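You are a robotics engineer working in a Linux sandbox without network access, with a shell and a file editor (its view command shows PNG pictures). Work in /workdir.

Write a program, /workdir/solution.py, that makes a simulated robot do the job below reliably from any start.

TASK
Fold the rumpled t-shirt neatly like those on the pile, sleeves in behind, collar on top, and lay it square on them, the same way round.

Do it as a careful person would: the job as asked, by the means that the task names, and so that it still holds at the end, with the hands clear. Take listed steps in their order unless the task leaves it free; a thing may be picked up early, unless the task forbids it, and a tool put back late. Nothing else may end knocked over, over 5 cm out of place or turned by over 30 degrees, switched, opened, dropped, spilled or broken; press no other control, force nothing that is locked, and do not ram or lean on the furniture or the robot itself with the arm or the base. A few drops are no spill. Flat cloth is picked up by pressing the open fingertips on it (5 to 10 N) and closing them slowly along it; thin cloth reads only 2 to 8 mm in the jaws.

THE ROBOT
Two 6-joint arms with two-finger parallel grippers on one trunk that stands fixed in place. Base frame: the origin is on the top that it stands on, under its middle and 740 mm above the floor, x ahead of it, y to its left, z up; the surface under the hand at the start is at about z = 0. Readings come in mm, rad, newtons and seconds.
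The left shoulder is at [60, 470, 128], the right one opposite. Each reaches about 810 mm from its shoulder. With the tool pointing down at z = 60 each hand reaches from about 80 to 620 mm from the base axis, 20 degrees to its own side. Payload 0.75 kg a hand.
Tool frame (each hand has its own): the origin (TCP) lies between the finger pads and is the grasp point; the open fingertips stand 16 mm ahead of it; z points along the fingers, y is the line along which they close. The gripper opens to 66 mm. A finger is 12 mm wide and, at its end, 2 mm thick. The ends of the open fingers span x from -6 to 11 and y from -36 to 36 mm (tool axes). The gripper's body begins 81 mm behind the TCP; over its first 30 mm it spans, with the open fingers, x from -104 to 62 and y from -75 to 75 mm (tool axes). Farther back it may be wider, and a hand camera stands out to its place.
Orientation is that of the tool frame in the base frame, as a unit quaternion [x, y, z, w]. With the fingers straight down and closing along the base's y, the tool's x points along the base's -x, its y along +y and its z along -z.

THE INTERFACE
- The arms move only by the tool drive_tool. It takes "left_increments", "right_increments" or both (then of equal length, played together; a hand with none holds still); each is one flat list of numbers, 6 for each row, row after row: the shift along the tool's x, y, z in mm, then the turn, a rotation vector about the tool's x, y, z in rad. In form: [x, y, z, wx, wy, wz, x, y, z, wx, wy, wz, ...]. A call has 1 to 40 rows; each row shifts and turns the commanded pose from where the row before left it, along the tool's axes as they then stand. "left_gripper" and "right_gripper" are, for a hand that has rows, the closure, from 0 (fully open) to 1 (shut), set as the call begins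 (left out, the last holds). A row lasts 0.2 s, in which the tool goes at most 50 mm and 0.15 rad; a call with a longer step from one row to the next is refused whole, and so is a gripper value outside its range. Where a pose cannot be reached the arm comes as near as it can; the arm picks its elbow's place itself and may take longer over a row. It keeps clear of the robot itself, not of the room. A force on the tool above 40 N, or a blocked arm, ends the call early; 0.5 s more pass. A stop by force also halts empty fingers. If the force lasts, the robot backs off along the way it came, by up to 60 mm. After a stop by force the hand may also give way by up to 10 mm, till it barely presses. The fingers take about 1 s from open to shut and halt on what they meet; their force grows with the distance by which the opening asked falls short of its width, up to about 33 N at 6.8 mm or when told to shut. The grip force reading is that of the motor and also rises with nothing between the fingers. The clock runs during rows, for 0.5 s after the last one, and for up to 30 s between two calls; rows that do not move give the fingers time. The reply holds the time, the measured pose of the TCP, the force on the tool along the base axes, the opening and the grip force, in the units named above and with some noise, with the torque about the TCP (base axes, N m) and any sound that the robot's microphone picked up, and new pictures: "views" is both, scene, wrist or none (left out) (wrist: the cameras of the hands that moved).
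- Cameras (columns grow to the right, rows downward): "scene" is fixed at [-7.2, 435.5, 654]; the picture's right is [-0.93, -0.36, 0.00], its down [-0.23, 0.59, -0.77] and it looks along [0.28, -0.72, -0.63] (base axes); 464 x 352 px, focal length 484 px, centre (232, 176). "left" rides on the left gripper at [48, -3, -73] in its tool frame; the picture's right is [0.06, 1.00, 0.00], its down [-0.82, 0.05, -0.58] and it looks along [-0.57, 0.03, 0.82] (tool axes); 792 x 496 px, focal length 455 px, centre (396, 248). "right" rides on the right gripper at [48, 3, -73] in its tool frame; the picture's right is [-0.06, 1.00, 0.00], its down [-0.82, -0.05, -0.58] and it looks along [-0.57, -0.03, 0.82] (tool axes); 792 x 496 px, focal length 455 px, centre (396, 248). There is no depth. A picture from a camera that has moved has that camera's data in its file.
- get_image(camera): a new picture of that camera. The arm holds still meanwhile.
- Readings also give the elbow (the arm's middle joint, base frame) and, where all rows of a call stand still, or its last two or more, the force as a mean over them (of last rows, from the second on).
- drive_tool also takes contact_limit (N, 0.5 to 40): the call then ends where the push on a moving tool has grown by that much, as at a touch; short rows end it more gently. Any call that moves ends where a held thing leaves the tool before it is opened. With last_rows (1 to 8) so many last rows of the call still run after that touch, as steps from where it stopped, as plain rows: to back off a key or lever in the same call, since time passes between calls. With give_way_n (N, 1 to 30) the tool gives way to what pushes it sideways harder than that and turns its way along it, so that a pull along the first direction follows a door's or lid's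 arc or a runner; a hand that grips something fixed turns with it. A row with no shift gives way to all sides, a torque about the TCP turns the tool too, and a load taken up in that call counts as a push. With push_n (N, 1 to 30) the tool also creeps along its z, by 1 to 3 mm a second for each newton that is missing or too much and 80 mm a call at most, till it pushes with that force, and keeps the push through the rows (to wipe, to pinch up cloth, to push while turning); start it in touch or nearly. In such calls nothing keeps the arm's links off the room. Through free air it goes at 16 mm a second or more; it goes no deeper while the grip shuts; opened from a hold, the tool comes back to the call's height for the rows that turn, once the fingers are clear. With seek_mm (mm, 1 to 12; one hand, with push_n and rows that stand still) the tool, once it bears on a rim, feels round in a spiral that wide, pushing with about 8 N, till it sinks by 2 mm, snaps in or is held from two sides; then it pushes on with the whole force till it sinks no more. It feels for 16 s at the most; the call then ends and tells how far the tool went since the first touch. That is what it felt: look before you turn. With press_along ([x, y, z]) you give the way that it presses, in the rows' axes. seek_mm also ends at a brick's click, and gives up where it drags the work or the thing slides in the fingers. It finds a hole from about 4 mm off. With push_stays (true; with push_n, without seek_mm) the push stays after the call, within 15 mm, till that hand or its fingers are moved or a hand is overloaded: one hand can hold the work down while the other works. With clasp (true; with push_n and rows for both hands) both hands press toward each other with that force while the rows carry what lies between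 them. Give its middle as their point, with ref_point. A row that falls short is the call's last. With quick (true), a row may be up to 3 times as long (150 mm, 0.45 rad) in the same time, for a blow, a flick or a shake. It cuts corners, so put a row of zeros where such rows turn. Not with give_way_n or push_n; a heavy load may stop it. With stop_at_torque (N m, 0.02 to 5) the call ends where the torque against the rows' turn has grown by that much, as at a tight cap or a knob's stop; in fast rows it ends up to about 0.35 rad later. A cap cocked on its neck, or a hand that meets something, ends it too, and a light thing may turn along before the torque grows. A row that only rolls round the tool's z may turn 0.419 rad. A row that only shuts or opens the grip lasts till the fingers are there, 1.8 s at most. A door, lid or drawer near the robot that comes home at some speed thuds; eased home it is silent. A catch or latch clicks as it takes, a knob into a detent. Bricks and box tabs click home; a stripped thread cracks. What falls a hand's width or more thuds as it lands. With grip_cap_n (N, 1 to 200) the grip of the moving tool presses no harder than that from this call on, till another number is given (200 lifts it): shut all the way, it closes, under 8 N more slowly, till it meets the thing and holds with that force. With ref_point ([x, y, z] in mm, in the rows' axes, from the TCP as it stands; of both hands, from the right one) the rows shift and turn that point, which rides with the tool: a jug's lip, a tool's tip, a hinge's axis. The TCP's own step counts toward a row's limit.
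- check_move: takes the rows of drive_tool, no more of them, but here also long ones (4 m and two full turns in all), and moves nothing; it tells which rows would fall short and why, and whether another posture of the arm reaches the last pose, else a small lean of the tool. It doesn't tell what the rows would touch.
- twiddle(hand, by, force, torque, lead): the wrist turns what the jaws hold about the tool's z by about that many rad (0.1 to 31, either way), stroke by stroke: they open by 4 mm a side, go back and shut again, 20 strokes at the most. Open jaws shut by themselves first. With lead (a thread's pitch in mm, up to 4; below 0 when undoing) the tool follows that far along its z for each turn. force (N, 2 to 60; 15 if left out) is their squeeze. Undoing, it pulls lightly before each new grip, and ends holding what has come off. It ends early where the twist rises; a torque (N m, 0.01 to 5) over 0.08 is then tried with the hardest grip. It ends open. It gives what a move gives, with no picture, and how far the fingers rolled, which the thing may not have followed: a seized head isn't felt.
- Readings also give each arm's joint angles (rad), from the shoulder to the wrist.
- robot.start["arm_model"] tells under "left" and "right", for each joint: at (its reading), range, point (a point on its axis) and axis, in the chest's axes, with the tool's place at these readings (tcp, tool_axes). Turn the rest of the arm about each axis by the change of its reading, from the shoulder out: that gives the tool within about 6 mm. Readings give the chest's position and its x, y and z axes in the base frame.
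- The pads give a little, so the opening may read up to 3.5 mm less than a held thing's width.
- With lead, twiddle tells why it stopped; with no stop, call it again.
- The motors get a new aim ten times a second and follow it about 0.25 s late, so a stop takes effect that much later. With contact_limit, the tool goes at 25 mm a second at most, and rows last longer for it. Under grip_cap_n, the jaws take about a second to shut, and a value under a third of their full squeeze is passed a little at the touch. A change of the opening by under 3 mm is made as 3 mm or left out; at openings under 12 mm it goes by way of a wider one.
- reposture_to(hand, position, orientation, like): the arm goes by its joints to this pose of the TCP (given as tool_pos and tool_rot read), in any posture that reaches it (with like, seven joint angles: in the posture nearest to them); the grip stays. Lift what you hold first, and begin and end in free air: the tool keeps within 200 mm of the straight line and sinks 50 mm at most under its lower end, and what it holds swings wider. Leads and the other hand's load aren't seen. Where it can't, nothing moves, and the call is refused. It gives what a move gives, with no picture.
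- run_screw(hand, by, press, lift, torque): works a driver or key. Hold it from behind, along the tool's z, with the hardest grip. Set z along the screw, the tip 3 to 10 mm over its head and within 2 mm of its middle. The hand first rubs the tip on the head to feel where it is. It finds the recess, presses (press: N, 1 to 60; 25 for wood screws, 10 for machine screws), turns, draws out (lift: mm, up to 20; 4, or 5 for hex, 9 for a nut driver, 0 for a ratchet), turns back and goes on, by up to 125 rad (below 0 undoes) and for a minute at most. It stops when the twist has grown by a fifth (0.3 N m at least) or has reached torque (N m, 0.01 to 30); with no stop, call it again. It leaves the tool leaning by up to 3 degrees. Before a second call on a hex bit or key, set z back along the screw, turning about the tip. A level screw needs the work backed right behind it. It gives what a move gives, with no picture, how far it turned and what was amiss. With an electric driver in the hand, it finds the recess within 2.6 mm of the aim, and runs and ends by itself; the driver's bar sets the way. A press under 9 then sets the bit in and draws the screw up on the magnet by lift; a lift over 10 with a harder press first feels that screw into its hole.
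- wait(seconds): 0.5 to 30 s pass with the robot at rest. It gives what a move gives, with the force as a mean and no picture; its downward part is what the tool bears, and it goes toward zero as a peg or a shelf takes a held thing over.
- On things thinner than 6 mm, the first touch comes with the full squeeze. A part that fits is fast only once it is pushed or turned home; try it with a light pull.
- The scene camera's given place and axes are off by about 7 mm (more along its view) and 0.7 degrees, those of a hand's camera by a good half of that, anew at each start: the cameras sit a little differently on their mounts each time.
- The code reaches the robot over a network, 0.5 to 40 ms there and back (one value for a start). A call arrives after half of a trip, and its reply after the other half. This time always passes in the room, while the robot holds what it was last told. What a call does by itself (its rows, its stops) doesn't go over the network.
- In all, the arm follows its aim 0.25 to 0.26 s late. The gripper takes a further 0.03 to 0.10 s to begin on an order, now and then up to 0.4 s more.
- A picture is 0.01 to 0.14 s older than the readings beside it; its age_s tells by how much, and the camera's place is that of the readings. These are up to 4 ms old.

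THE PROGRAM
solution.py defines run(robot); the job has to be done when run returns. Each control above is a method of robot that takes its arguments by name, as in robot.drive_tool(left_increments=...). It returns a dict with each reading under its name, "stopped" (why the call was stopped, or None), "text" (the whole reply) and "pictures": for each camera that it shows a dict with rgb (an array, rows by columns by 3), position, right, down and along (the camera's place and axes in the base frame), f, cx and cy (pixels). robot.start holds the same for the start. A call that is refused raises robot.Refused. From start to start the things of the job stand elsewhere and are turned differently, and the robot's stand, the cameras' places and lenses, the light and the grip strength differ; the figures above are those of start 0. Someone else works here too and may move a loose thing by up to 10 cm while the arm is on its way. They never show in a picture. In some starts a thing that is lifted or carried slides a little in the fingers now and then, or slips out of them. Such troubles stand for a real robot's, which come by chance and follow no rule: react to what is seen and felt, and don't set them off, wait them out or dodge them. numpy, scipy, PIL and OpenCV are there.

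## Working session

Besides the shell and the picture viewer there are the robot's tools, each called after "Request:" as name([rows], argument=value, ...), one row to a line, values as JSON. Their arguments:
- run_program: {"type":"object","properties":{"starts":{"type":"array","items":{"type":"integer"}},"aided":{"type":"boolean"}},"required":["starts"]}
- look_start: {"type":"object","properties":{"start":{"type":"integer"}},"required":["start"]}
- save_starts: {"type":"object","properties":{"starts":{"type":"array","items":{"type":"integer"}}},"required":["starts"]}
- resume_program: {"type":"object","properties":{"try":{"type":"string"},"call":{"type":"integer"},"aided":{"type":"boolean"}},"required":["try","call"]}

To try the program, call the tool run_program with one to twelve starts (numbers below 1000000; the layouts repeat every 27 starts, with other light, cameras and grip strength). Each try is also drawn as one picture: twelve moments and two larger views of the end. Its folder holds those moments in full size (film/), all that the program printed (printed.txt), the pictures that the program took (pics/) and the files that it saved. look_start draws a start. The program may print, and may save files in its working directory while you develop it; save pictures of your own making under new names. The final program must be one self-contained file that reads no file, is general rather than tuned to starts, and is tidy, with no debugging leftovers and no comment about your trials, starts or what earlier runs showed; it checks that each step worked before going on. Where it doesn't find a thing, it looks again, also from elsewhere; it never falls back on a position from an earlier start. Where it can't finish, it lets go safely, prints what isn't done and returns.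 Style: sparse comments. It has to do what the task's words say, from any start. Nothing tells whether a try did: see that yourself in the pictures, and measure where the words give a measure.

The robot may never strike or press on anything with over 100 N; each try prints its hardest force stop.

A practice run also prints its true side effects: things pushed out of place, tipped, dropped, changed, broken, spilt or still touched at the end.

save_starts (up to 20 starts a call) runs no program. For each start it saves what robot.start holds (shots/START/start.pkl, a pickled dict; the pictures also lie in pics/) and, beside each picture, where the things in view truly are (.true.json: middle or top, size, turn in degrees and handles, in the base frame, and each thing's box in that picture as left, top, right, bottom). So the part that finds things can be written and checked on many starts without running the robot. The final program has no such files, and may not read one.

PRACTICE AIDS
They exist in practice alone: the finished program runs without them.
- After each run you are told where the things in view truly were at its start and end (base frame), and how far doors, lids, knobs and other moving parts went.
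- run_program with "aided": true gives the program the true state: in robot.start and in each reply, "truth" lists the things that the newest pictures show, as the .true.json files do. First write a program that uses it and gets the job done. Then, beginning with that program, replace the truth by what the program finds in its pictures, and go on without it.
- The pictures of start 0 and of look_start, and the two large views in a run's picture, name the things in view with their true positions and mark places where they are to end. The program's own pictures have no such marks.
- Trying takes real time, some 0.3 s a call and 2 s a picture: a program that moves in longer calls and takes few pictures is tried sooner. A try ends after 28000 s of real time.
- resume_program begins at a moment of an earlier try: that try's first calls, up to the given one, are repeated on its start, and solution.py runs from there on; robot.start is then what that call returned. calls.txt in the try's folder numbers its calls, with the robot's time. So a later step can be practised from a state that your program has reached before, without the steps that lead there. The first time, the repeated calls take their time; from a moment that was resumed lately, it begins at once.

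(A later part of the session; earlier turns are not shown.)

```bash
cd /workdir && cat src/motion.py src/hands.py
```

```text
import contextlib
import copy
import itertools
import math
import re

import cv2
import numpy as np
from scipy import ndimage, optimize
from scipy.spatial.transform import Rotation as Rot

UP = np.array([0.0, 0.0, 1.0])
TIP = 16.0
QUARTER = math.pi / 2
# The hand as balls in the tool's frame: x, y, z and radius.
HAND = np.array([(0, 0, 0, 14), (0, 15, -42, 18), (0, -15, -42, 18), (0, 55, -95, 26), (0, -55, -95, 26),
                 (0, 0, -100, 30), (0, 0, -150, 38), (0, 0, -200, 45), (50, 0, -78, 16), (-55, 0, -105, 18),
                 (-96, 0, -112, 28)], float)
# The forearm as balls: share of the way from the wrist to the elbow, and radius.
FOREARM = np.array([(0.2, 42), (0.4, 38), (0.6, 38), (0.8, 38)])
RADII = np.r_[HAND[:, 3], FOREARM[:, 1]]


class Trouble(Exception):
    pass


def expect(condition, trouble):
    if not condition:
        raise Trouble(trouble)


def unit(v):
    v = np.asarray(v, float)
    return v / (np.linalg.norm(v) + 1e-12)


def wrap(a):
    return (a + math.pi) % (2 * math.pi) - math.pi


def heading(v):
    return math.atan2(v[1], v[0])


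def ray(a):
    return np.array([math.cos(a), math.sin(a)])


def at(xy, z):
    return np.array([xy[0], xy[1], z], float)


def rz(a):
    c, s = math.cos(a), math.sin(a)
    return np.array([[c, -s, 0], [s, c, 0], [0, 0, 1.0]])


def ry(a):
    c, s = math.cos(a), math.sin(a)
    return np.array([[c, 0, s], [0, 1.0, 0], [-s, 0, c]])


def tilt(lean, toward):
    """The turn that makes downward fingers point toward a heading."""
    return rz(toward) @ ry(-lean) @ rz(-toward)


def tool_axes(yaw, lean=0.0, toward=0.0):
    """Fingers down, closing across the heading yaw, then leant."""
    return rz(toward) @ ry(-lean) @ rz(yaw - toward) * (-1, 1, -1)


def pose_of(mark):
    """A mark holds the fingertips' place, the hand's yaw, and its lean as a vector in the table's plane."""
    R = tool_axes(mark[3], math.hypot(mark[4], mark[5]), heading(mark[4:]))
    return mark[:3] - TIP * R[:, 2], R


def mark(xy, z, yaw=0.0, lean=(0.0, 0.0)):
    return np.array([xy[0], xy[1], z, yaw, *lean], float)


class Arm:
    """One arm. Its poses are true ones: the joints' errors are taken off on the way to the motors."""

    BEND = 0.196
    SWING = 1.3

    def __init__(self, name, start):
        model = start["arm_model"][name]
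        points = np.array(model["point"], float)
        self.name = name
        self.side = 1.0 if points[1, 1] > 0 else -1.0
        self.shoulder = points[1] + np.array(start["chest position"], float)
        self.upper = np.linalg.norm(points[3] - points[1])
        self.fore = np.linalg.norm(points[5] - points[3])
        self.hand = np.linalg.norm(np.array(model["tcp"]) - points[5])
        self.limits = np.array(model["range"], float)[[0, 1, 3, 4, 5, 6]]
        self.error = np.zeros(12)
        self.view = self.fingers = self.blind = None
        self.wall, self.pile = 1e3, None
        self.read(start)
        self.sync()

    def read(self, reply):
        self.reading = (np.array(reply[self.name + "_tool_pos"], float),
                        Rot.from_quat(reply[self.name + "_tool_rot"]).as_matrix())
        self.pos, self.rot = self.true(*self.reading)
        self.width = reply[self.name + "_gripper_width"]
        self.force = abs(reply[self.name + "_force"][2])

    def sync(self):
        self.p, self.R, self.adrift = self.pos.copy(), self.rot.copy(), True

    def correct(self, error):
        sent = self.motor(self.p, self.R)
        self.error = np.array(error)
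        self.p, self.R = self.true(*sent)
        self.pos, self.rot = self.true(*self.reading)

    def true(self, p, R):
        return self.pose(self.joints(p, R) + self.error[:6])

    def motor(self, p, R):
        return self.pose(self.joints(p, R) - self.error[:6])

    def tips(self):
        return self.pos + TIP * self.rot[:, 2]

    def loaded(self):
        return 0.6 < self.width < 20

    def bearing(self, p):
        return heading(np.asarray(p)[:2] - self.shoulder[:2])

    def joints(self, p, R):
        w = p - self.hand * R[:, 2] - self.shoulder
        a, b = self.upper, self.fore
        d = np.clip(np.linalg.norm(w), 50, a + b - 1e-3)
        first = math.atan2(math.hypot(w[0], w[1]), w[2]) - math.acos((a * a + d * d - b * b) / (2 * a * d))
        elbow = math.pi - math.acos((a * a + b * b - d * d) / (2 * a * b))
        M = (rz(heading(w)) @ ry(first + elbow)).T @ R
        return np.array([heading(w), first - self.BEND, elbow + self.BEND, math.atan2(M[1, 2], M[0, 2]),
                         math.acos(np.clip(M[2, 2], -1, 1)), math.atan2(M[2, 1], -M[2, 0])])

    def pose(self, q):
        first, pitch = q[1] + self.BEND, q[1] + q[2]
        R = rz(q[0]) @ ry(pitch) @ rz(q[3]) @ ry(q[4]) @ rz(q[5])
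        w = rz(q[0]) @ (self.upper * ry(first)[:, 2] + self.fore * ry(pitch)[:, 2])
        return self.shoulder + w + self.hand * R[:, 2], R

    def balls(self, p, R):
        q, wrist = self.joints(p, R), p - self.hand * R[:, 2]
        elbow = self.shoulder + self.upper * rz(q[0]) @ ry(q[1] + self.BEND)[:, 2]
        return np.vstack([p + HAND[:, :3] @ R.T, wrist + FOREARM[:, :1] * (elbow - wrist)])

    def strain(self, p, R, yaw=None):
        """By how much the pose passes each bound of the arm and the room, in rad or in 100 mm."""
        q = self.joints(p, R) - self.error[:6]
        if yaw is not None:
            q[5] = q[0] - yaw + wrap(q[5] - q[0] + yaw)
        balls, size = p + HAND[:, :3] @ R.T, HAND[:, 3]
        low = balls[:, 2] - size
        floor = self.pile.top * np.clip(1 - self.pile.outside(balls[:, :2]) / 40, 0, 1) if self.pile else 0.0
        off = np.linalg.norm(balls[:, :2] - self.shoulder[:2], axis=1)
        column = np.hypot(off, np.maximum(balls[:, 2] - 140, 0)) - size
        foot = np.hypot(np.maximum(off - 70, 0), np.maximum(balls[:, 2] - 49, 0)) - 0.7 * size
        wrist = p - self.hand * R[:, 2] - self.shoulder
        room = [np.linalg.norm(wrist) - (self.upper + self.fore - 16), 75 - np.linalg.norm(wrist[:2]),
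                (balls[:, 0] + size).max() - (self.wall - 14), (floor + 6 - low)[1:].max(),
                62 - column.min(), 74 - foot.min(), (42 + size - np.linalg.norm(balls[:, :2], axis=1)).max()]
        return np.maximum(np.r_[np.array(room) / 100, self.limits[:, 0] + 0.1 - q, q - self.limits[:, 1] + 0.1,
                                0.3 - q[4], abs(q[3]) - 1.4, 4 * (abs(q[0]) - self.SWING)], 0)

    def reaches(self, p, R):
        return self.strain(np.asarray(p, float), R).max() < 0.03

    def mark(self):
        z, bearing = self.R[:, 2], self.bearing(self.p)
        lean = math.acos(np.clip(-z[2], -1, 1))
        yaw = heading(-(tilt(-lean, heading(z)) @ self.R)[:, 0])
        roll = bearing - self.joints(self.p, self.R)[5]
        return np.r_[self.p + TIP * z, roll + wrap(yaw - roll), lean * unit(z[:2])]

    def swing(self, start, end):
        """Poses along a straight line in the joints."""
        q0, q1 = self.joints(*start), self.joints(*end)
        return [self.pose(q0 + (q1 - q0) * share) for share in np.linspace(0, 1, 13)]


def gap(poses):
    """The free room between the two arms, given the pose of each."""
    a, b = (arm.balls(*pose[:2]) for arm, pose in poses.items())
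    return (np.linalg.norm(a[:, None] - b, axis=2) - RADII[:, None] - RADII).min()


def hides(balls, eye, points):
    """Which points an arm's balls hide from the eye."""
    rays = points - eye
    rays /= np.linalg.norm(rays, axis=1, keepdims=True)
    ahead = np.maximum(rays @ (balls - eye).T, 0)
    return (((balls - eye) ** 2).sum(1) - ahead ** 2 < (RADII + 15) ** 2).any(1)


def settle(wanted, before=None, level=False, strict=True):
    """The marks nearest to the wanted ones that the arms can hold together, and what the changes cost.

    Only yaw and lean are changed. With level, the slant of the line between a hand's fingertips is kept."""
    arms = list(wanted)

    def marks(x):
        return {arm: wanted[arm] + np.r_[0, 0, 0, change] for arm, change in zip(arms, x.reshape(-1, 3))}

    def faults(x):
        poses = {arm: (*pose_of(m), m[3]) for arm, m in marks(x).items()}
        near = [max(0.0, 14 - gap(poses)) / 100] if len(arms) > 1 else []
        return np.concatenate([arm.strain(*pose) for arm, pose in poses.items()] + [near])

    def misfit(x, weight):
        slant = [4.0 * level * (m[4:] @ ray(m[3] + QUARTER) - wanted[arm][4:] @ ray(wanted[arm][3] + QUARTER))
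                 for arm, m in marks(x).items()]
        return np.r_[x * np.tile((1.0 + level, 1, 1), len(arms)), slant, 0.5 * (x - start), weight * faults(x)]

    x = start = np.zeros(3 * len(arms)) if before is None else before
    for weight in (15, 40, 100):
        fit = optimize.least_squares(misfit, x + 0.01, method="lm", ftol=3e-3, xtol=3e-3, max_nfev=20 * len(x), args=(weight,))
        x = fit.x
        if faults(x).max() < 0.025 or not strict:
            return marks(x), x, fit.cost
    raise Trouble(" and ".join(f"the {arm.name} hand cannot get to {np.round(wanted[arm][:3])}" for arm in arms))


def resample(path, shares):
    """Poses at the given (fractional) indices of a list of poses."""
    out = []
    for s in shares:
        i = min(int(s), len(path) - 2)
        (p0, R0), (p1, R1) = path[i], path[i + 1]
        turn = Rot.from_matrix(R0.T @ R1).as_rotvec()
        out.append((p0 + (p1 - p0) * (s - i), R0 @ Rot.from_rotvec(turn * (s - i)).as_matrix()))
    return out


def rows_of(path):
    rows = []
    for (p0, R0), (p1, R1) in zip(path, path[1:]):
        rows += [*(R0.T @ (p1 - p0)), *Rot.from_matrix(R0.T @ R1).as_rotvec()]
    return [round(float(v), 5) for v in rows]


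class Rig:
    def __init__(self, robot):
        self.robot = robot
        self.arms = self.left, self.right = Arm("left", robot.start), Arm("right", robot.start)
        self.last = robot.start

    def take(self, reply):
        self.last = reply
        for arm in self.arms:
            arm.read(reply)
        return reply

    def move(self, paths, step=40.0, turn=0.135, rest=0, **options):
        """Leads each arm through its poses; all arms start and end together. True if it got there."""
        paths = {arm: [(arm.p, arm.R)] + [(np.asarray(p, float), R) for p, R in way] for arm, way in paths.items()}
        n = max(len(way) for way in paths.values()) - 1
        even = {arm: resample(way, np.linspace(0, len(way) - 1, n + 1)) for arm, way in paths.items()}
        cost = np.zeros(n)
        for way in even.values():
            for i, ((p0, R0), (p1, R1)) in enumerate(zip(way, way[1:])):
                angle = Rot.from_matrix(R0.T @ R1).magnitude()
                cost[i] = max(cost[i], np.linalg.norm(p1 - p0) / step, angle / turn, 1e-6)
        clock = np.concatenate([[0], np.cumsum(cost)])
        shares = np.interp(np.linspace(0, clock[-1], int(math.ceil(clock[-1])) + 1), clock, np.arange(n + 1))
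        return self.play({arm: resample(way, shares) + [way[-1]] * rest for arm, way in even.items()}, **options)

    def play(self, paths, grip=None, **options):
        """Plays paths of one pose a row; the first pose of each is where the arm was last sent."""
        count = len(next(iter(paths.values()))) - 1
        for first in range(0, count, 40):
            call = dict(options)
            for arm, way in paths.items():
                call[arm.name + "_increments"] = rows_of([arm.motor(*pose) for pose in way[first:first + 41]])
                if grip is not None:
                    call[arm.name + "_gripper"] = grip
            reply = self.take(self.robot.drive_tool(**call))
            short = {key.split()[0]: int(re.search(r"\d+", str(text))[0])
                     for key, text in reply.items() if "out of reach" in key}
            for arm, way in paths.items():
                arm.p, arm.R = way[min(first + min(short.values(), default=40), count)]
                if reply["stopped"] or arm.name in short or (short and np.linalg.norm(arm.p - arm.pos) > 25):
                    arm.sync()
                elif "push_n" in options:
                    # A push leaves the command a little beyond what the fingers touch.
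                    arm.p, arm.adrift = arm.p + ((arm.pos - arm.p) @ arm.R[:, 2] + 5) * arm.R[:, 2], True
            if short or reply["stopped"]:
                return False
        return True

    def hold(self, arms, rows=1, **options):
        return self.play({arm: [(arm.p, arm.R)] * (rows + 1) for arm in arms}, **options)

    def anchor(self, arm):
        """Gives the arm its pose outright, since a stop or a push leaves its command in doubt."""
        p, R = arm.motor(arm.p, arm.R)
        with contextlib.suppress(self.robot.Refused):
            self.take(self.robot.reposture_to(hand=arm.name, position=p.round(1).tolist(),
                                              orientation=Rot.from_matrix(R).as_quat().round(5).tolist(),
                                              like=list(self.last[arm.name + "_joint angles"])))
            arm.adrift = False


def between(steps, spacing):
    """The steps, each a mark for every hand, with more put in so that no hand goes farther than the spacing."""
    out = steps[:1]
    for a, b in zip(steps, steps[1:]):
        n = 1 + int(max(np.linalg.norm((b[arm] - a[arm]) * (1, 1, 1, 120, 120, 120)) for arm in a) / spacing)
        out += [{arm: a[arm] + (b[arm] - a[arm]) * k / n for arm in a} for k in range(1, n + 1)]
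    return out


def first_possible(attempt, options):
    trouble = Trouble("there is no way to take the shirt")
    for option in options:
        try:
            return attempt(option)
        except Trouble as error:
            log('no plan', error)
            trouble = error
    raise trouble


class Eyes(Rig):
    """Looking with the hands' cameras."""

    def __init__(self, robot):
        super().__init__(robot)
        self.wall = self.left_end = self.right_end = self.pile = None
        self.views, self.mask, self.print, self.unseen = [], None, None, None

    def travel(self, goals, **options):
        """Takes empty hands to poses in free air, by way of places farther apart if they would meet."""
        def drawn_back(arm, pose):
            away = max(0.0, min(120.0, np.linalg.norm(pose[0][:2] - arm.shoulder[:2]) - 330))
            return pose[0] + at(-away * ray(arm.bearing(pose[0])), 20), pose[1]

        def route(arm, leave, arrive):
            here = (arm.p, arm.R)
            if arm not in goals:
                return [here, here]
            stops = [here] + [drawn_back(arm, here)] * leave + [drawn_back(arm, goals[arm])] * arrive + [goals[arm]]
            return [pose for a, b in zip(stops, stops[1:]) for pose in arm.swing(a, b)]

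        for arm in goals:
            if arm.adrift:
                self.anchor(arm)
        routes = []
        for leave, arrive in ((0, 0), (0, 1), (1, 0), (1, 1)):
            paths = {arm: route(arm, leave, arrive) for arm in self.arms}
            even = [resample(way, np.linspace(0, len(way) - 1, 25)) for way in paths.values()]
< truncated lines 362-379 >
...),
                    tool_axes(bearing + roll * arm.side, lean, bearing))
            if arm.reaches(*pose):
                return pose
        return self.parked(arm)

    def upright(self, arm, xy, z):
        return pose_of(settle({arm: mark(xy, z, arm.bearing(xy))})[0][arm])

    def parked(self, arm):
        bearing = -0.1 * arm.side
        return at(arm.shoulder[:2] + 330 * ray(bearing), 400), tool_axes(bearing + 2.92 * arm.side, 0.6, bearing)

    def park(self, *arms):
        self.travel({arm: self.parked(arm) for arm in arms or self.arms}, grip=0.0)

    def shoot(self, goals):
        self.travel(goals, rest=2, grip=0.0, views="wrist")
        return [View(self.last["pictures"][arm.name], arm) for arm in goals]

    def tour(self, shift):
        """Pictures of the table from high up with the hands rolled over, and from low down with them upright."""
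        def poses(pose, *spots):
            return {arm: pose(arm, np.add(spot[:2], shift), spot[2]) for arm, spot in zip(self.arms, spots)}

        views = []
        self.park()
        for spots in (((400, 330, 500), (250, -30, 520)), ((330, 170, 520), (300, -230, 520)),
                      ((250, -20, 520), (420, -380, 480))):
            views += self.shoot(poses(self.overhead, *spots))
        self.travel(poses(self.overhead, (380, 300, 400), (380, -300, 400)))
        for spots in (((300, 260, 265), (330, -60, 185)), ((330, 80, 185), (300, -260, 265))):
            views += self.shoot(poses(self.upright, *spots))
        return views

    def survey(self):
        """Sets the cameras right by the marks on the table, and finds the table's end and the pile."""
        scene, views = View(self.robot.start["pictures"]["scene"]), []
        for shift in ((0, 0), (50, -40), (-30, 50)):
            self.views = self.tour(shift)
            views += self.views
            for arm in self.arms:
                own = [view for view in views if view.arm is arm]
                arm.view, arm.fingers = own[-1], find_fingers(own)
                arm.blind = grown(np.pad(arm.fingers[1:-1, 1:-1], 1, constant_values=True), 12)
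            for view in views:
                view.sort()
            agreeing = calibrate([scene] + views, self.arms)
            self.wall, self.left_end, self.right_end = find_table(views)
            self.left.wall = self.right.wall = self.wall
            self.note_pile(find_pile(self.views, self.wall))
            log('survey', agreeing, self.wall, self.left_end, self.right_end, self.pile and vars(self.pile))
            if self.pile and min(agreeing) >= 80:
                return
        expect(self.pile, "the pile is not to be seen")

    def note_pile(self, pile):
        self.pile = self.left.pile = self.right.pile = pile

    def sight(self, arm, pose, points):
        """The hand's camera at the pose, and how steeply it would look on each point: 0 if not at all."""
        view = copy.copy(arm.view)
        view.q = arm.joints(*pose) - arm.error[:6]
        view.aim(arm.error)
        column, row = np.clip(view.pixels(points), 0, np.array(arm.blind.shape[::-1]) - 1).astype(int).T
        rays = view.place - points
        return view.place, rays[:, 2] / np.linalg.norm(rays, axis=1) * ~arm.blind[row, column]

    def look(self, area):
        """A picture by each hand, from the poses that show the area best."""
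        points = np.array([at(area.place(a * area.length, b * area.width), area.top)
                           for a, b in itertools.product(np.linspace(-0.5, 0.5, 5), repeat=2)])
        options = []
        for arm in self.arms:
            poses = [self.overhead(arm, area.centre + shift, height, back)
                     for shift in itertools.product((-90, 0, 90), repeat=2)
                     for height, back in ((500, 40), (500, 140), (500, 240), (400, 40))]
            options.append([(pose, arm.balls(*pose), *self.sight(arm, pose, points)) for pose in poses])

        def worth(pair):
            steep = [own[3] * ~hides(other[1], own[2], points) for own, other in (pair, pair[::-1])]
            room = gap({arm: option[0] for arm, option in zip(self.arms, pair)})
            best, second = np.max(steep, axis=0), np.min(steep, axis=0)
            return best.mean() + 0.3 * second.mean() + 2 * (best > 0).mean() + min(room - 60, 0) / 50

        best = max(itertools.product(*options), key=worth)
        return self.shoot({arm: option[0] for arm, option in zip(self.arms, best)})

    def look_at_pile(self, size=300):
        return self.look(Slab(self.pile.centre, self.pile.yaw, size, size, self.pile.top))

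    def locate_pile(self):
        """Finds the pile again near its last place; returns the pictures of it."""
        views = []
        for size in (300, 480):
            views += self.look_at_pile(size)
            pile = find_pile(views, self.wall, self.pile.centre, self.pile.top)
            log('pile again', pile and vars(pile))
            if pile and (size > 300 or np.linalg.norm(pile.centre - self.pile.centre) < 10):
                self.note_pile(pile)
                return views
        raise Trouble("the pile is not to be seen")

    def pile_moved(self):
        table = np.any([view.plan(view.table, self.pile.top) for view in self.views], axis=0)
        return any((grown(part, -5) & filled(self.pile.corners(-8))).sum() > 30 for part in blobs(table, 2500))

    def shirt(self, z=4.0):
        """Where the last pictures show the shirt on the table; notes its print, and edges that they leave unseen."""
        cloth, table, vivid = (np.zeros(SHAPE, bool) for _ in range(3))
        corners = self.pile.corners(10)
        for view in self.views:
            shadow = view.ground(view.pixels([at(c, self.pile.top) for c in corners]), z)
            hidden = filled(cv2.convexHull(np.vstack([shadow, corners]).astype(np.float32))[:, 0])
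            cloth |= view.plan(view.cloth, z) & ~hidden
            vivid |= view.plan(view.print, z) & ~hidden
            table |= view.plan(view.table, z)
        within = (GRID[..., 0] < self.wall - 8) & (GRID[..., 1] < self.left_end - 4) & (GRID[..., 1] > self.right_end + 4)
        mask = grown(grown((cloth | vivid) & ~table & within, 2), -2)
        parts = blobs(grown(grown(ndimage.binary_fill_holes(mask), -2), 2), 2000)
        if not parts:
            return None
        self.mask = parts[0]
        holes = blobs(grown(grown(grown(grown(self.mask, 40), -40) & ~grown(cloth, 1), -3), 4), 300)
        self.print = next((hole for hole in holes if (hole & vivid).sum() > 200), None)
        if self.print is not None:
            self.mask = ndimage.binary_fill_holes(self.mask | self.print & hull_of(self.mask))
        self.unseen = grown(self.mask, 1) & ~self.mask & ~grown(table, 5) & grown(within, -6)
        return self.mask

    def find(self, area=None):
        """Looks for the shirt in the area, then elsewhere, and once more where its edge was out of sight."""
        areas = [Slab((self.wall - 250, y), QUARTER, 520, 460, 4.0) for y in (220.0, 430.0, -250.0)]
        level = area.top if area else 4.0
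        for area in [area] * bool(area) + areas:
            self.views = self.look(area)
            if self.pile_moved():
                self.locate_pile()
            if self.shirt(level) is not None:
                log('unseen', self.unseen.sum())
                if self.unseen.sum() > 20:
                    self.views += self.look(Slab(GRID[self.unseen].mean(0), 0.0, 240, 240, level))
                    self.shirt(level)
                    log('unseen still', self.unseen.sum())
                return self.mask
        raise Trouble("the shirt is not to be seen")


class Hands(Eyes):
    """Pinching, carrying and letting go."""

    def __init__(self, robot):
        super().__init__(robot)
        self.holding = []

    def plan(self, ways):
        """Steps that the arms can follow. A way starts with its pinch, whose yaw is the heading of the ridge it raises."""
        steps = between([dict(zip(ways, marks)) for marks in zip(*ways.values())], 110)

        def turned(step, rolls):
            return {arm: step[arm] + (0, 0, 0, roll, 0, 0) for arm, roll in zip(ways, rolls)}

        def rolls_of(arm):
            ridge, bearing = ways[arm][0][3], arm.bearing(ways[arm][0])
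            return [0.0] if arm in self.holding else [bearing - ridge + wrap(ridge + k - bearing) for k in (0, math.pi)]

        def follow(option):
            path = [option[2]]
            for step in steps[1:]:
                path.append(settle(turned(step, option[1]), path[-1][1]))
            return [step[0] for step in path]

        options = []
        for rolls in itertools.product(*map(rolls_of, ways)):
            with contextlib.suppress(Trouble):
                first = settle(turned(steps[0], rolls), level=True)
                options.append((first[2] + settle(turned(steps[-1], rolls))[2], rolls, first))
        return first_possible(follow, sorted(options, key=lambda option: option[0]))

    def reachable(self, step):
        """The step, if the hands can get there with their fingers one way round or the other."""
        settle({arm: mark(m, m[2], arm.bearing(m) + wrap(2 * (m[3] - arm.bearing(m))) / 2, m[4:])
                for arm, m in step.items()})
        return step

    def hover(self, marks, opening):
        """Brings the free hands over their marks, and returns them."""
        above = settle({arm: m + (0, 0, 70, 0, 0, 0) for arm, m in marks.items()})[0]
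        arms = [arm for arm in marks if arm not in self.holding]
        goals = {arm: pose_of(above[arm]) for arm in arms}
        if not self.travel(goals, grip=1 - opening / 66):
            self.park(*arms)
            expect(self.travel(goals, grip=1 - opening / 66), "the hands cannot get over the shirt")
        self.holding += arms
        return arms

    def press(self, marks, push):
        """Lets the fingertips sink till they rest on the cloth with about that force."""
        poses = {arm: pose_of(m) for arm, m in marks.items()}
        self.move({arm: [(p - 9 * R[:, 2], R)] for arm, (p, R) in poses.items()}, step=35)
        for rows in (5, 2, 3, 3, 3):
            heights = [arm.pos[2] for arm in marks]
            self.hold(marks, rows, push_n=push)
            if rows < 5 and all(z - arm.pos[2] < 1.5 and arm.force < push + 10 for z, arm in zip(heights, marks)):
                break
        log('touch', *[np.round(arm.tips() - m[:3]) for arm, m in marks.items()])

    def pinch(self, marks, opening=36.0, force=6.0):
        """Presses the open fingertips on the cloth and closes them along it. True if every hand holds some."""
        arms = self.hover(marks, opening)
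        for inset, push in ((0, force), (7, 10), (15, 10)):
            if inset:
                log('missed', [arm.name for arm in arms])
                self.move({arm: [(arm.p - 35 * arm.R[:, 2], arm.R)] for arm in arms}, step=35)
                self.hold(arms, 1, grip=1 - opening / 66)
            self.press({arm: marks[arm] + mark(inset * inward(self.mask, marks[arm][:2]), 0) for arm in arms}, push)
            self.hold(arms, 2, grip=1.0, push_n=push)
            log('shut', *[(np.round(arm.tips() - marks[arm][:3]), arm.width) for arm in arms])
            arms = [arm for arm in arms if not arm.loaded()]
            if not arms:
                break
        return self.holds()

    def slide(self, steps, opening=56.0, push=5.0):
        """Presses the open fingertips on the cloth and moves it over the table."""
        self.hover(steps[0], opening)
        self.press(steps[0], push)
        fine = between(steps, 35)[1:]
        self.move({arm: [pose_of(step[arm] + mark((0, 0), arm.mark()[2] - steps[0][arm][2])) for step in fine]
                   for arm in steps[0]}, step=20, turn=0.1, push_n=push)
        log('slid', *[np.round(arm.tips() - m[:3]) for arm, m in steps[-1].items()])
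        self.release(opening)

    def holds(self):
        return all(arm.loaded() for arm in self.holding)

    def as_held(self, steps, pull=3.0):
        """The steps after a pinch, with the hands as far apart as it left them, and each pulling a little more."""
        def line(step):
            return unit(step[self.left][:2] - step[self.right][:2])

        off = {arm: (arm.tips() - steps[0][arm][:3])[:2] @ line(steps[0]) + arm.side * pull for arm in self.arms}
        log('as held', *off.values())
        return [{arm: step[arm] + mark(off[arm] * line(step), 0) for arm in self.arms} for step in steps[1:]]

    def carry(self, steps, step=45.0, **options):
        """Follows the steps from where the hands are, past any that fall short. True if they still hold the cloth."""
        fine, stops = between([{arm: arm.mark() for arm in steps[0]}] + list(steps), 35)[1:], 0
        while fine:
            paths = {arm: [pose_of(marks[arm]) for marks in fine] for arm in steps[0]}
            if self.move(paths, step=step, turn=0.14, **options):
                break
            stops += bool(self.last["stopped"])
            if stops > 1 or not self.holds():
                return False
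            apart = sum(np.linalg.norm([p - arm.pos for p, _ in way], axis=1) for arm, way in paths.items())
            fine = fine[np.argmin(apart) + 2:]
        return self.holds()

    def release(self, opening=28.0, keep=()):
        arms, self.holding = [arm for arm in self.holding if arm not in keep], list(keep)
        if arms:
            self.hold(arms, 1, grip=1 - opening / 66)
            self.carry([settle({arm: arm.mark() + np.r_[up * UP - back * arm.R[:, 2], 0, 0, 0] for arm in arms},
                               strict=False)[0] for up, back in ((12, 20), (70, 45))])

    def set_down(self):
        """Lowers whatever the hands still hold on to the table and lets go."""
        loaded = [arm for arm in self.holding if arm.loaded() and arm.p[2] > 90]
        if loaded:
            self.release(keep=loaded)
            marks = {arm: arm.mark() for arm in loaded}
            shift = (350, 280 if loaded == [self.left] else 120) - np.mean([m[:2] for m in marks.values()], axis=0)
            with contextlib.suppress(Trouble):
                for arm in set(self.arms) - set(loaded):
                    self.park(arm)
                self.carry(first_possible(self.plan, (
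                    {arm: [m, mark(m[:2] + share * shift / 2, m[2], m[3]), mark(m[:2] + share * shift, 45, m[3])]
                     for arm, m in marks.items()} for share in (1, 0.5, 0)))[1:])
        self.release()

    def handle(self, steps, opening=36.0, step=45.0, loose=28.0):
        """Pinches, carries and lets go. True if the cloth was held all the way."""
        if self.pinch(steps[0], opening) and self.carry(steps[1:], step):
            self.release(loose)
            return True
        log('lost', *[arm.width for arm in self.holding])
        self.set_down()
        return False
```

```bash
cd /workdir && cat src/vision.py src/shape.py src/debug.py
```

```text
CELL = 2.0
ORIGIN = np.array([-40.0, -560.0])
SHAPE = (345, 610)
GRID = np.stack(np.meshgrid(*[ORIGIN[k] + CELL * np.arange(SHAPE[k]) for k in (0, 1)], indexing="ij"), -1)


def disc(radius):
    return cv2.getStructuringElement(cv2.MORPH_ELLIPSE, (2 * int(radius) + 1,) * 2)


def grown(mask, radius):
    change = cv2.dilate if radius > 0 else cv2.erode
    return change(mask.astype(np.uint8), disc(abs(radius))) > 0


def blobs(mask, least=1):
    """The connected parts of a mask, the largest first."""
    _, labels, stats, _ = cv2.connectedComponentsWithStats(mask.astype(np.uint8))
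    areas = stats[1:, cv2.CC_STAT_AREA]
    return [labels == k + 1 for k in np.argsort(-areas) if areas[k] >= least]


def outline(mask):
    contour = max(cv2.findContours(mask.astype(np.uint8), cv2.RETR_EXTERNAL, cv2.CHAIN_APPROX_NONE)[0], key=len)
    return ORIGIN + CELL * contour[:, 0, ::-1]


def filled(points):
    mask = np.zeros(SHAPE, np.uint8)
    cells = (np.asarray(points) - ORIGIN) / CELL
    cv2.fillPoly(mask, [np.round(cells[:, ::-1] * 16).astype(np.int32)], 1, shift=4)
    return mask > 0


def hull_of(mask):
    return filled(cv2.convexHull(GRID[mask].astype(np.float32))[:, 0])


def inward(mask, xy):
    """The way from a point toward the cloth around it."""
    near = GRID[mask & (np.linalg.norm(GRID - xy, axis=2) < 50)]
    return unit(near.mean(0) - xy) if len(near) else np.zeros(2)


def sample(field, points):
    cells = (np.asarray(points, float) - ORIGIN) / CELL
    return ndimage.map_coordinates(field.astype(np.float32), np.moveaxis(np.atleast_2d(cells), -1, 0),
                                   order=1, mode="nearest")


def depth_in(mask):
    """Distance from the mask's edge in mm, positive inside."""
    inside, outside = (cv2.distanceTransform(m.astype(np.uint8), cv2.DIST_L2, 5) for m in (mask, ~mask))
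    return CELL * np.where(mask, inside - 0.5, 0.5 - outside)


class View:
    """A picture with its camera, its pixels sorted into table, cloth and print."""

    def __init__(self, picture, arm=None):
        self.rgb = np.ascontiguousarray(picture["rgb"])
        self.f, self.centre = picture["f"], np.array([picture["cx"], picture["cy"]], float)
        self.told = (np.array(picture["position"], float),
                     np.column_stack([picture["right"], picture["down"], picture["along"]]).astype(float))
        self.arm = arm
        if arm:
            p, R = arm.reading
            self.q = arm.joints(p, R)
            self.mount = (R.T @ (self.told[0] - p), R.T @ self.told[1])
        self.aim(arm.error if arm else np.zeros(6))
        self.sort()

    def aim(self, error):
        shift, turn = error[-6:-3], Rot.from_rotvec(error[-3:]).as_matrix()
        if self.arm:
            p, R = self.arm.pose(self.q + error[:6])
            self.place, self.axes = p + R @ (self.mount[0] + shift), R @ turn @ self.mount[1]
        else:
            self.place, self.axes = self.told[0] + shift, turn @ self.told[1]

    def sort(self):
        r, g, b = np.moveaxis(np.log(cv2.GaussianBlur(self.rgb.astype(np.float32), (0, 0), 1.0) + 6), -1, 0)
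        warm, green, light = r - b, g - (r + b) / 2, np.exp(np.maximum(np.maximum(r, g), b))
        free = ~self.arm.fingers if self.arm and self.arm.fingers is not None else np.ones(r.shape, bool)
        self.cloth = free & (warm > 0.55) & (r - g > 0.12) & (green > -0.08) & (light > 62)
        vivid = free & ((green > 0.3) & (warm < 0.2) | (green < -0.3) & (warm < 0.7)) & (light > 70)
        self.print = grown(grown(vivid, -2), 2)
        self.table = free & (warm < -0.12) & (light > 45) & ~self.print

    def pixels(self, points):
        d = (np.asarray(points, float) - self.place) @ self.axes
        return self.centre + self.f * d[..., :2] / np.maximum(d[..., 2:], 1e-3)

    def ground(self, pixels, z=0.0):
        pixels = np.asarray(pixels, float)
        d = np.concatenate([(pixels - self.centre) / self.f, np.ones(pixels.shape[:-1] + (1,))], -1) @ self.axes.T
        return (self.place + d * ((z - self.place[2]) / d[..., 2:]))[..., :2]

    def plan(self, image, z=0.0):
        """The image as it would lie on the level z, on the grid."""
        lens = np.array([[self.f, 0, self.centre[0] - 0.5], [0, self.f, self.centre[1] - 0.5], [0, 0, 1]])
        cells = np.column_stack([[0, CELL, 0], [CELL, 0, 0], at(ORIGIN, z) - self.place])
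        out = cv2.warpPerspective(image.astype(np.float32), lens @ self.axes.T @ cells, SHAPE[::-1],
                                  flags=cv2.INTER_LINEAR | cv2.WARP_INVERSE_MAP)
        return out > 0.5 if image.dtype == bool else out

    def specks(self):
        """Marks on the table: rows of x, y, pixel column, pixel row and colour."""
        bare = grown(grown(self.table, 5), -9) & ~grown(ndimage.binary_fill_holes(grown(self.cloth, 6)), 2)
        weight = self.plan(bare).astype(np.float32)
        blur = max(0.5, 0.3 * CELL * self.f / self.place[2])
        tone = np.log(self.plan(cv2.GaussianBlur(self.rgb, (0, 0), blur)) + 8) * weight[..., None]
        fine, coarse = (cv2.GaussianBlur(tone, (0, 0), s) / (cv2.GaussianBlur(weight, (0, 0), s)[..., None] + 1e-4)
                        for s in (0.8, 3.0))
        detail = (fine - coarse) * weight[..., None]
        size = np.linalg.norm(detail, axis=2)
        grain = cv2.GaussianBlur(np.minimum(size, 0.06), (0, 0), 9) / (cv2.GaussianBlur(weight, (0, 0), 9) + 1e-4)
        peaks = (size == ndimage.maximum_filter(size, 5)) & (size > np.maximum(4 * grain, 0.04)) & grown(weight, -2)
        found = []
        for i, j in sorted(zip(*np.nonzero(peaks[3:-3, 3:-3])), key=lambda c: -size[c[0] + 3, c[1] + 3]):
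            colour, peak = unit(detail[i + 3, j + 3]), size[i + 3, j + 3]
            spot = np.maximum(detail[i:i + 7, j:j + 7] @ colour / peak - 0.4, 0)
            if max(spot[[0, -1]].max(), spot[:, [0, -1]].max()) < 0.1:
                xy = ORIGIN + CELL * (np.array([i, j]) + ndimage.center_of_mass(spot))
                found.append([*xy, *self.pixels(at(xy, 0)), *colour])
        return np.array(found[:60]).reshape(-1, 7)


def same_specks(a, b):
    """Index pairs of the specks that a small shift and turn lay on each other."""
    za, zb = a[:, 0] + 1j * a[:, 1], b[:, 0] + 1j * b[:, 1]
    i, j = np.nonzero((np.abs(za[:, None] - zb) < 95) & (a[:, 4:] @ b[:, 4:].T > 0.85))
    best = np.zeros(len(i), bool)
    for k in range(len(i)):
        da, db = za[i] - za[i[k]], zb[j] - zb[j[k]]
        turns = db[k:] / (da[k:] + 1e-9)
        turns = turns[(np.abs(da[k:]) > 30) & (np.abs(da[k:]) < 250) & (np.abs(turns - 1) < 0.2)]
        if len(turns):
            fits = np.abs(turns[:, None] * da - db) < 2.5 + 0.015 * np.abs(da)
            best = max(best, fits[np.argmax(fits.sum(1))], key=np.sum)
    i, j = i[best], j[best]
    return (i, j) if min(len(set(i)), len(set(j))) >= 6 else (i[:0], j[:0])


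def calibrate(views, arms):
    """Finds the errors of the joints and cameras that make the views agree; returns the agreeing specks of each arm."""
    marks = [view.specks() for view in views]
    links = [(m, n, marks[m][i, 2:4], marks[n][j, 2:4]) for m in range(len(views)) for n in range(m)
             for i, j in [same_specks(marks[m], marks[n])] if len(i)]
    if not links:
        return [0] * len(arms)
    hand = np.r_[np.radians([1, 0.7, 0.7, 2.5, 2, 2]), [3.0] * 3, np.radians([0.35] * 3)]
    spread = np.r_[hand, hand, [5.0] * 3, np.radians([0.5] * 3)]
    part = {arms[0]: slice(0, 12), arms[1]: slice(12, 24), None: slice(24, 30)}

    def gaps(x):
        for view in views:
            view.aim((x * spread)[part[view.arm]])
        return np.concatenate([views[m].ground(a) - views[n].ground(b) for m, n, a, b in links])

    def misfit(x, scale):
        apart = gaps(x)
        square = (apart ** 2).sum(1, keepdims=True) + 1e-9
        return np.r_[(apart * np.sqrt(np.log1p(square / scale ** 2) / square)).ravel(), x]

    x = np.zeros(30)
    for scale in (12.0, 4.0, 1.5):
        x = optimize.least_squares(misfit, x, args=(scale,), max_nfev=12).x
    agree = np.linalg.norm(gaps(x), axis=1) < 3
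    for arm in arms:
        arm.correct((x * spread)[part[arm]])
    return [int((agree & np.concatenate([[arm in (views[m].arm, views[n].arm)] * len(a) for m, n, a, _ in links])).sum())
            for arm in arms]


def find_fingers(views):
    """The pixels of a hand's camera that its open fingers hide."""
    light = np.max([cv2.GaussianBlur(view.rgb[..., 2], (0, 0), 2) for view in views], axis=0)
    hidden = ~np.any([view.table & (view.rgb[..., 2] > 70) for view in views], axis=0) & (light < 110)
    hidden[:hidden.shape[0] // 6] = False
    return grown(grown(grown(hidden, -3), 18), -11)


def footprint(views, z=4.0, wall=1e3):
    """Where some view sees cloth on the level z, and none the table."""
    cloth = np.any([view.plan(view.cloth | view.print, z) for view in views], axis=0)
    table = np.any([view.plan(view.table, z) for view in views], axis=0)
    mask = grown(grown(cloth & ~table & (GRID[..., 0] < wall), 2), -2)
    return grown(grown(ndimage.binary_fill_holes(mask), -1), 1)


def find_table(views):
    """Where the table ends ahead, to the left and to the right."""
    table = np.any([view.plan(view.table) for view in views], axis=0)
    ahead = np.percentile(np.where(table, GRID[..., 0], 0).max(0)[130:480], 40)
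    left, right = (k * np.percentile(np.where(table, k * GRID[..., 1], 0).max(1)[70:300], 70) for k in (1, -1))
    return float(ahead), float(left), float(right)


class Slab:
    """A flat rectangle: its middle, the heading of its collar end, its length, width and height."""

    def __init__(self, centre, yaw, length, width, top=0.0):
        self.centre, self.yaw, self.length, self.width, self.top = np.array(centre), yaw, length, width, top

    def place(self, along, across=0.0):
        return self.centre + along * ray(self.yaw) + across * ray(self.yaw + QUARTER)

    def local(self, points):
        return (np.asarray(points) - self.centre) @ rz(self.yaw)[:2, :2]

    def outside(self, points):
        return np.linalg.norm(np.maximum(np.abs(self.local(points)) - (self.length / 2, self.width / 2), 0), axis=-1)

    def corners(self, margin=0.0):
        return np.array([self.place(a * (self.length / 2 + margin), b * (self.width / 2 + margin))
                         for a, b in ((1, 1), (1, -1), (-1, -1), (-1, 1))])


def fit_slab(mask, seed, yaw):
    """The rectangle that the edges of the mask around the seed follow."""
    slab = Slab(seed, yaw, 120.0, 120.0)
    steps = np.arange(0.0, 220.0)

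    def reach(starts, way):
        inside = sample(mask, np.array(starts)[:, None] + steps[:, None] * ray(slab.yaw + way)) > 0.5
        return np.argmin(inside, axis=1)

    for _ in range(4):
        along = np.linspace(-0.38, 0.3, 25) * slab.length
        left, right = (reach([slab.place(a) for a in along], way) for way in (QUARTER, -QUARTER))
        pairs = [(i, j) for i in range(25) for j in range(i + 8, 25)]
        slope = np.median([(edge[j] - edge[i]) / (along[j] - along[i]) for edge in (left, -right) for i, j in pairs])
        starts = [slab.place(0, c) for c in np.linspace(-0.35, 0.35, 25) * slab.width]
        ahead, behind = np.percentile(reach(starts, 0), 85), np.percentile(reach(starts, math.pi), 70)
        left, right = np.median(left - slope * along), np.median(right + slope * along)
        slab = Slab(slab.place((ahead - behind) / 2, (left - right) / 2), slab.yaw + math.atan(slope),
                    ahead + behind, left + right)
    return slab


def find_print(views, wall, near=None, top=None):
    """The print nearest to a place, or else the largest, as a slab; its parallax gives its height if none is given."""
    def marks(z):
        return np.sum([view.plan(view.print, z) for view in views], axis=0) * (GRID[..., 0] < wall - 10)

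    parts = blobs(grown(grown(marks(top or 45.0) > 0, 14), -14), 600)
    if near is not None:
        parts = sorted(parts, key=lambda part: np.linalg.norm(GRID[part].mean(0) - near))
    if not parts:
        return None
    area = grown(parts[0], 12)
    levels = np.arange(10.0, 126.0, 3.0)
    top = top or float(max(levels, key=lambda z: (marks(z)[area] ** 2).sum() / (marks(z)[area].sum() + 1)))
    solid = grown(grown(grown(marks(top) > 0, 3), -7), 4) & area
    points = GRID[hull_of(solid if solid.any() else parts[0])]
    spreads, axes = np.linalg.eigh(np.cov(points.T))
    return Slab(points.mean(0), heading(axes[:, 0]), *np.sqrt(12 * spreads), top)


def find_pile(views, wall, near=None, top=None):
    """The top shirt of the pile; its print lies nearer to the fold than to the collar."""
    patch = find_print(views, wall, near, top)
    if patch is None:
        return None
    mask = footprint(views, patch.top, wall) | filled(patch.corners())
    slab = fit_slab(mask, patch.centre, patch.yaw)
    if slab.local(patch.centre)[0] > 0:
        slab = fit_slab(mask, patch.centre, patch.yaw + math.pi)
    slab.yaw, slab.top = wrap(slab.yaw), patch.top
    return slab if 0.45 < slab.length / LENGTH < 0.6 and 0.7 < slab.width / slab.length < 0.95 else None


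def tip_toward(mask, score, inset=18.0):
    """A grip point just inside the outline's best-scoring point, and the heading in which that tip points."""
    edge = outline(mask)
    tip = edge[np.argmax(ndimage.gaussian_filter1d(score(edge), 2, mode="wrap"))]
    points = GRID[mask]
    way = unit(tip - points[np.linalg.norm(points - tip, axis=1) < 45].mean(0))
    return tip - inset * way, heading(way)


# Half of a flat t-shirt as (across, along from the hem): hem, armpit, cuff's corners, shoulder, collar's corner.
HALF = np.array([(155, 0), (160, 250), (195, 240), (235, 318), (135, 378), (57, 425)], float)
SLEEVELESS = np.array([(155, 0), (140, 250), (137, 290), (133, 335), (128, 382), (57, 425)], float)
PATTERNS = [np.vstack([[(0, 0)], right, [(0, 410)], left[::-1] * (-1, 1)])
            for right, left in ((HALF, HALF), (HALF, SLEEVELESS), (SLEEVELESS, HALF))]
LENGTH = HALF[-1, 1]
HEM, ARMPIT, UNDERARM, CUFF, SHOULDER, COLLAR, NECK = range(1, 8)


def normal(v):
    """The vector turned a quarter to the right."""
    return np.array([v[1], -v[0]])


def along_edges(corners, count):
    shares = (np.arange(count) / count)[None, :, None]
    return (corners[:, None] * (1 - shares) + np.roll(corners, -1, 0)[:, None] * shares).reshape(-1, 2)


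def distance_to(points, corners):
    edges = np.roll(corners, -1, 0) - corners
    d = points[:, None] - corners
    share = np.clip((d * edges).sum(2) / ((edges ** 2).sum(1) + 1e-9), 0, 1)
    return np.linalg.norm(d - share[..., None] * edges, axis=2).min(1)


class Shirt:
    """The pattern laid on an outline, first as it is, then bent to follow it."""

    def __init__(self, mask):
        depth, edge, middle = depth_in(mask), outline(mask)[::5], GRID[mask].mean(0)
        self.mask = mask

        def placed(pose, pattern):
            return pose[:2] + (pattern - (0, 205)) @ rz(math.pi / 2 - pose[2])[:2, :2]

        def gaps(corners):
            return np.r_[sample(depth, along_edges(corners, 6)), distance_to(edge, corners)]

        starts = sorted(((np.r_[middle, a], pattern) for a in np.arange(0, 6.28, 0.2) for pattern in PATTERNS),
                        key=lambda start: np.abs(gaps(placed(*start))).mean())
        fits = [(optimize.least_squares(lambda pose: gaps(placed(pose, pattern)), pose, loss="soft_l1", f_scale=5,
                                        x_scale=(1, 1, 0.005), max_nfev=15), pattern) for pose, pattern in starts[:6]]
        rigid, self.pattern = min(fits, key=lambda fit: fit[0].cost)
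        self.ideal = placed(rigid.x, self.pattern)
        self.cover = mask.sum() * CELL ** 2 / cv2.contourArea(self.pattern.astype(np.float32))

        def bent(x):
            shift = x.reshape(-1, 2)
            return np.r_[gaps(self.ideal + shift), 0.1 * x, 0.3 * (shift - np.roll(shift, 1, 0)).ravel()]

        x = optimize.least_squares(bent, np.zeros(self.pattern.size), loss="soft_l1", f_scale=5, max_nfev=15).x
        self.corners = self.ideal + x.reshape(-1, 2)
        self.misfit = float(np.sqrt((gaps(self.corners) ** 2).mean()))
        self.strain = np.linalg.norm(x.reshape(-1, 2), axis=1)
        self.hem = (self.corners[HEM] + self.corners[-HEM]) / 2
        self.top = (self.corners[COLLAR] + self.corners[-COLLAR]) / 2
        self.axis = unit(self.top - self.hem)
        self.length = float(np.linalg.norm(self.top - self.hem))

    def has_sleeve(self, side):
        return abs(self.pattern[side * CUFF, 0]) > HALF[0, 0]

    def is_open(self):
        return self.cover > 0.78 and self.misfit < 14 and self.strain[[COLLAR, -COLLAR, HEM, -HEM]].mean() < 45

    def is_flat(self, ease=0):
        """Smooth and true, but for a sleeve on the near side that may lie beneath. Each step of ease allows more."""
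        true = self.strain[[COLLAR, -COLLAR, SHOULDER, HEM]].max() < (22 if self.has_sleeve(-1) else 35) + 2 * ease
        full = min(self.cover, self.length / LENGTH) > 0.987 - 0.008 * ease
        return true and full and self.has_sleeve(1) and self.misfit < 3.2 + 0.3 * ease

    def on_edge(self, corner, toward, distance):
        """The point of the outline that lies so far from one corner toward another."""
        xy, edge = self.corners[corner] + distance * unit(self.corners[toward] - self.corners[corner]), outline(self.mask)
        return edge[np.argmin(np.linalg.norm(edge - xy, axis=1))]

    def width(self, k):
        return float(np.linalg.norm(self.corners[k] - self.corners[-k]))


def find_sides(mask):
    """Side seams in the outline, the best first: hem corner, cuff's corner, heading of the seam, outward way."""
    edge = outline(mask)
    hull = np.sort(cv2.convexHull(edge.astype(np.float32), returnPoints=False).ravel())
    found = []
    for first, last in zip(hull, np.r_[hull[1:], hull[0] + len(edge)]):
        for start, end, way in ((first, last, 1), (last, first, -1)):
            run = edge[np.arange(start - 60 * way, end + 90 * way, way) % len(edge)]
            bay = run[60:-89]
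            if len(bay) < 40:
                continue
            chord = unit(bay[-1] - bay[0])
            depth = np.abs((bay - bay[0]) @ normal(chord))
            notch = int(np.argmax(depth))
            seam = unit(bay[notch] - bay[0])
            out = normal(seam) * np.sign(normal(seam) @ chord)
            before = run[:60 + notch // 2]
            hem = before[np.argmax(before @ (0.8 * out - seam))]
            after = run[60 + notch:]
            cuff = after[np.argmax(after @ (out + 0.35 * seam))]
            length, sleeve = np.linalg.norm(bay[notch] - hem), cuff - bay[notch]
            crooked = np.abs((bay[:notch + 1] - hem) @ normal(unit(bay[notch] - hem))).max()
            error = np.array([(length - 230) / 60, (sleeve @ out - 72) / 38, (sleeve @ seam - 62) / 48, crooked / 30])
            if depth[notch] > 35 and np.abs(error).max() < 1:
                found.append((np.linalg.norm(error), hem, cuff, unit(bay[notch] - hem), out))
    return [side[1:] for side in sorted(found, key=lambda side: side[0])]


def tip_scores(mask, cuffs, drawn):
    """Scores for the outline's points, each for one tip to try; a shirt drawn out in vain is taken another way."""
    middle = GRID[mask].mean(0)
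    nearest = [lambda edge, cuff=cuff: -np.linalg.norm(edge - cuff, axis=1) for cuff in cuffs]
    farthest = [lambda edge: np.linalg.norm(edge - middle, axis=1) + 0.2 * (edge - middle) @ ray(-0.7)]
    outermost = [lambda edge, way=way: edge @ ray(way) for way in (math.pi + 0.4 * math.sin(drawn - 1), QUARTER, 0.0)]
    return nearest * (drawn % 3 < 2) + farthest * (drawn % 2 == 0) + outermost


def find_strip(mask, axis):
    """The rectangle of a shirt whose sides are folded in, and its widths from the far end to the collar."""
    points = GRID[mask]
    for _ in range(4):
        along, across = points @ axis, points @ normal(axis)
        rows = np.array([(a, row.min(), row.max()) for a in np.linspace(along.min() + 30, along.max() - 55, 14)
                         for row in [across[np.abs(along - a) < 5]]])
        turned, axis = axis, unit(axis + np.polyfit(rows[:, 0], rows[:, 1:].mean(1), 1)[0] * normal(axis))
    middle, widths = np.median(rows[:, 1:].mean(1)), rows[:, 2] - rows[:, 1] + CELL
    width = float(np.median(widths))
    start = np.median([along[np.abs(across - middle - c) < 5].min() for c in np.linspace(-0.3, 0.3, 7) * width])
    end = np.percentile(along, 99.8)
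    return Slab(turned * (start + end) / 2 + normal(turned) * middle, heading(turned), end - start, width), widths


import time as _time, traceback as _tb
_log = []; _now = [0.0]; _V = [0]; _chosen = {}
def log(*a):
    line = f'[{_now[0]:.0f}] ' + ' '.join(str(round(float(x), 2)) if isinstance(x, (float, np.floating)) else str(x) for x in a)
    open('log.txt', 'a').write(line + '\n')
def VARY(name, options):
    if name not in _chosen:
        k = _V[0]
        for n in _chosen.values(): k //= n[1]
        _chosen[name] = (options[k % len(options)], len(options)); log('VARY', name, _chosen[name][0])
    return _chosen[name][0]
class TimeUp(BaseException): pass
class Logged:
    CAP = 560
    def __init__(self, robot):
        self.r = robot; self.start = robot.start; self.Refused = robot.Refused; self.n = 0; self.truth = robot.start.get('truth')
    def __getattr__(self, name):
        f = getattr(self.r, name)
        def g(**kw):
            if _now[0] > self.CAP: raise TimeUp()
            r = f(**kw); self.n += 1; _now[0] = r.get('t', _now[0])
            extra = {k[:12]: v for k, v in r.items() if 'reach' in k or 'sound' in k or 'heard' in k}
            if name == 'drive_tool':
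                s = ''
                for h in ('left', 'right'):
                    if h + '_increments' in kw:
                        n = len(kw[h + '_increments']) // 6
                        s += f" {h[0].upper()}{np.round(r[h + '_tool_pos']).astype(int).tolist()} w{r[h + '_gripper_width']} Fz{r[h + '_force'][2]}"
                log(f"{'!!' if r['stopped'] or extra else '  '}#{self.n} n{n}{s}", r['stopped'] or '', extra or '')
            for t in r.get('truth') or []:
                if 'own_corners' in t: log('    truth', [[int(v) for v in c] for c in t['own_corners']], 'neck', t['neck'], 'open', t['lies_open'], 'top', t['top_z'], {k: v for k, v in t.items() if k not in ('name', 'centre', 'top_z', 'own_corners', 'lies_open', 'neck', 'box')} or '')
            return r
        return g
_later = []
def dump(*a, **kw):
    _later.append((a, kw))
def _dump(k0, name, views, mask=None, pts=(), polys=(), z=4.0):
    acc = np.zeros(SHAPE + (3,), np.float32); w = np.zeros(SHAPE, np.float32)
    for v in views:
        ok = np.ones(v.rgb.shape[:2], bool) if not v.arm or v.arm.fingers is None else ~v.arm.fingers
        k = v.plan(ok, z) * (0.02 + 0.98 * v.plan(v.cloth | v.table | v.print, z)) * (1 if v.arm else 0.05)
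        k = k / (1 + (np.linalg.norm(GRID - v.place[:2], axis=2) / 150) ** 4)
        acc += v.plan(v.rgb, z) * k[..., None]; w += k
    im = np.ascontiguousarray((acc / (w[..., None] + 1e-9))[..., ::-1].astype(np.uint8))
    c = lambda p: tuple(int(round(x)) for x in ((np.asarray(p)[:2] - ORIGIN) / CELL)[::-1])
    if mask is not None: im[grown(mask, 1) & ~mask] = (0, 255, 0)
    for poly in polys: cv2.polylines(im, [np.array([c(p) for p in poly])], True, (255, 255, 255), 1)
    for p in pts: cv2.circle(im, c(p), 2, (255, 0, 0), -1)
    for x in range(0, 700, 100):
        for y in range(-500, 700, 100): cv2.circle(im, c((x, y)), 1, (255, 255, 255) if x and y else (0, 255, 255), -1)
    cv2.imwrite(f'd{k0:02d}_{name}.png', im[::-1, ::-1])
    if mask is not None: cv2.imwrite(f'm{k0:02d}_{name}.png', mask.astype(np.uint8) * 255)
def flush():
    for k, (a, kw) in enumerate(_later): _dump(k, *a, **kw)
def layout(robot):
    key = {0: [336, 113, 230, 314, -164, 268], 1: [272, 318, 353, 395, -470, 204], 2: [323, 266, 279, 352, -46, 228], 3: [375, 335, 231, 289, -20, 229], 4: [329, 259, 230, 288, -38, 274], 5: [342, 96, 229, 265, -119, 285], 6: [287, 427, 261, 396, -469, 204], 7: [327, 385, 293, 396, -470, 204], 8: [362, 331, 232, 290, -16, 228], 9: [333, 122, 229, 310, -171, 230], 10: [305, 327, 298, 289, -21, 229], 11: [343, 87, 229, 315, -161, 230], 12: [382, 284, 231, 350, -54, 228], 13: [300, 292, 323, 351, -46, 228], 14: [262, 327, 349, 396, -469, 205], 15: [360, 381, 302, 396, -470, 204], 16: [272, 228, 309, 290, -16, 228], 17: [396, 383, 282, 288, -26, 229], 18: [291, 301, 339, 290, -9, 228], 19: [292, 443, 312, 396, -470, 204], 20: [345, 83, 229, 313, -166, 230], 21: [290, 302, 334, 350, -58, 228], 22: [296, 340, 308, 396, -470, 205], 23: [299, 293, 314, 287, -46, 273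], 24: [337, 315, 282, 290, -5, 228], 25: [321, 373, 337, 396, -470, 205], 26: [340, 100, 229, 323, -145, 230]}
    p = np.r_[robot.start['left_tool_pos'], robot.start['right_tool_pos']]
    return min(key, key=lambda k: np.linalg.norm(p - key[k]))
import pickle as _pk
_states = {}
_take = Rig.play
def _play(self, *a, **kw):
    r = _take(self, *a, **kw)
    _states[self.robot.n] = {arm.name: (arm.p, arm.R) for arm in self.arms}
    return r
Rig.play = _play
def save(job):
    _pk.dump(dict(states=_states, arms={arm.name: (arm.error, None if arm.fingers is None else np.packbits(arm.fingers)) for arm in job.arms}, wall=job.wall, ends=(job.left_end, job.right_end), pile=job.pile and vars(job.pile),
                  start={k: job.robot.start[k] for k in ('arm_model', 'chest position')}, V=_V[0]), open('state.pkl', 'wb'))
def run(robot):
    _V[0] = layout(robot); log('layout', _V[0])
    job = Job(Logged(robot))
    try:
        log('DONE', job.run())
        if _V[0] % 3 == 0 and _now[0] < 420:
            log('FETCH TEST', job.fetch(job.pile.centre, job.pile.top + 15)); job.locate_pile(); dump('fetched', job.views, job.find())
        job.park()
    except BaseException as e: log('ENDED', _tb.format_exc()); print('ended', type(e).__name__, e)
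    finally: save(job); flush()
```

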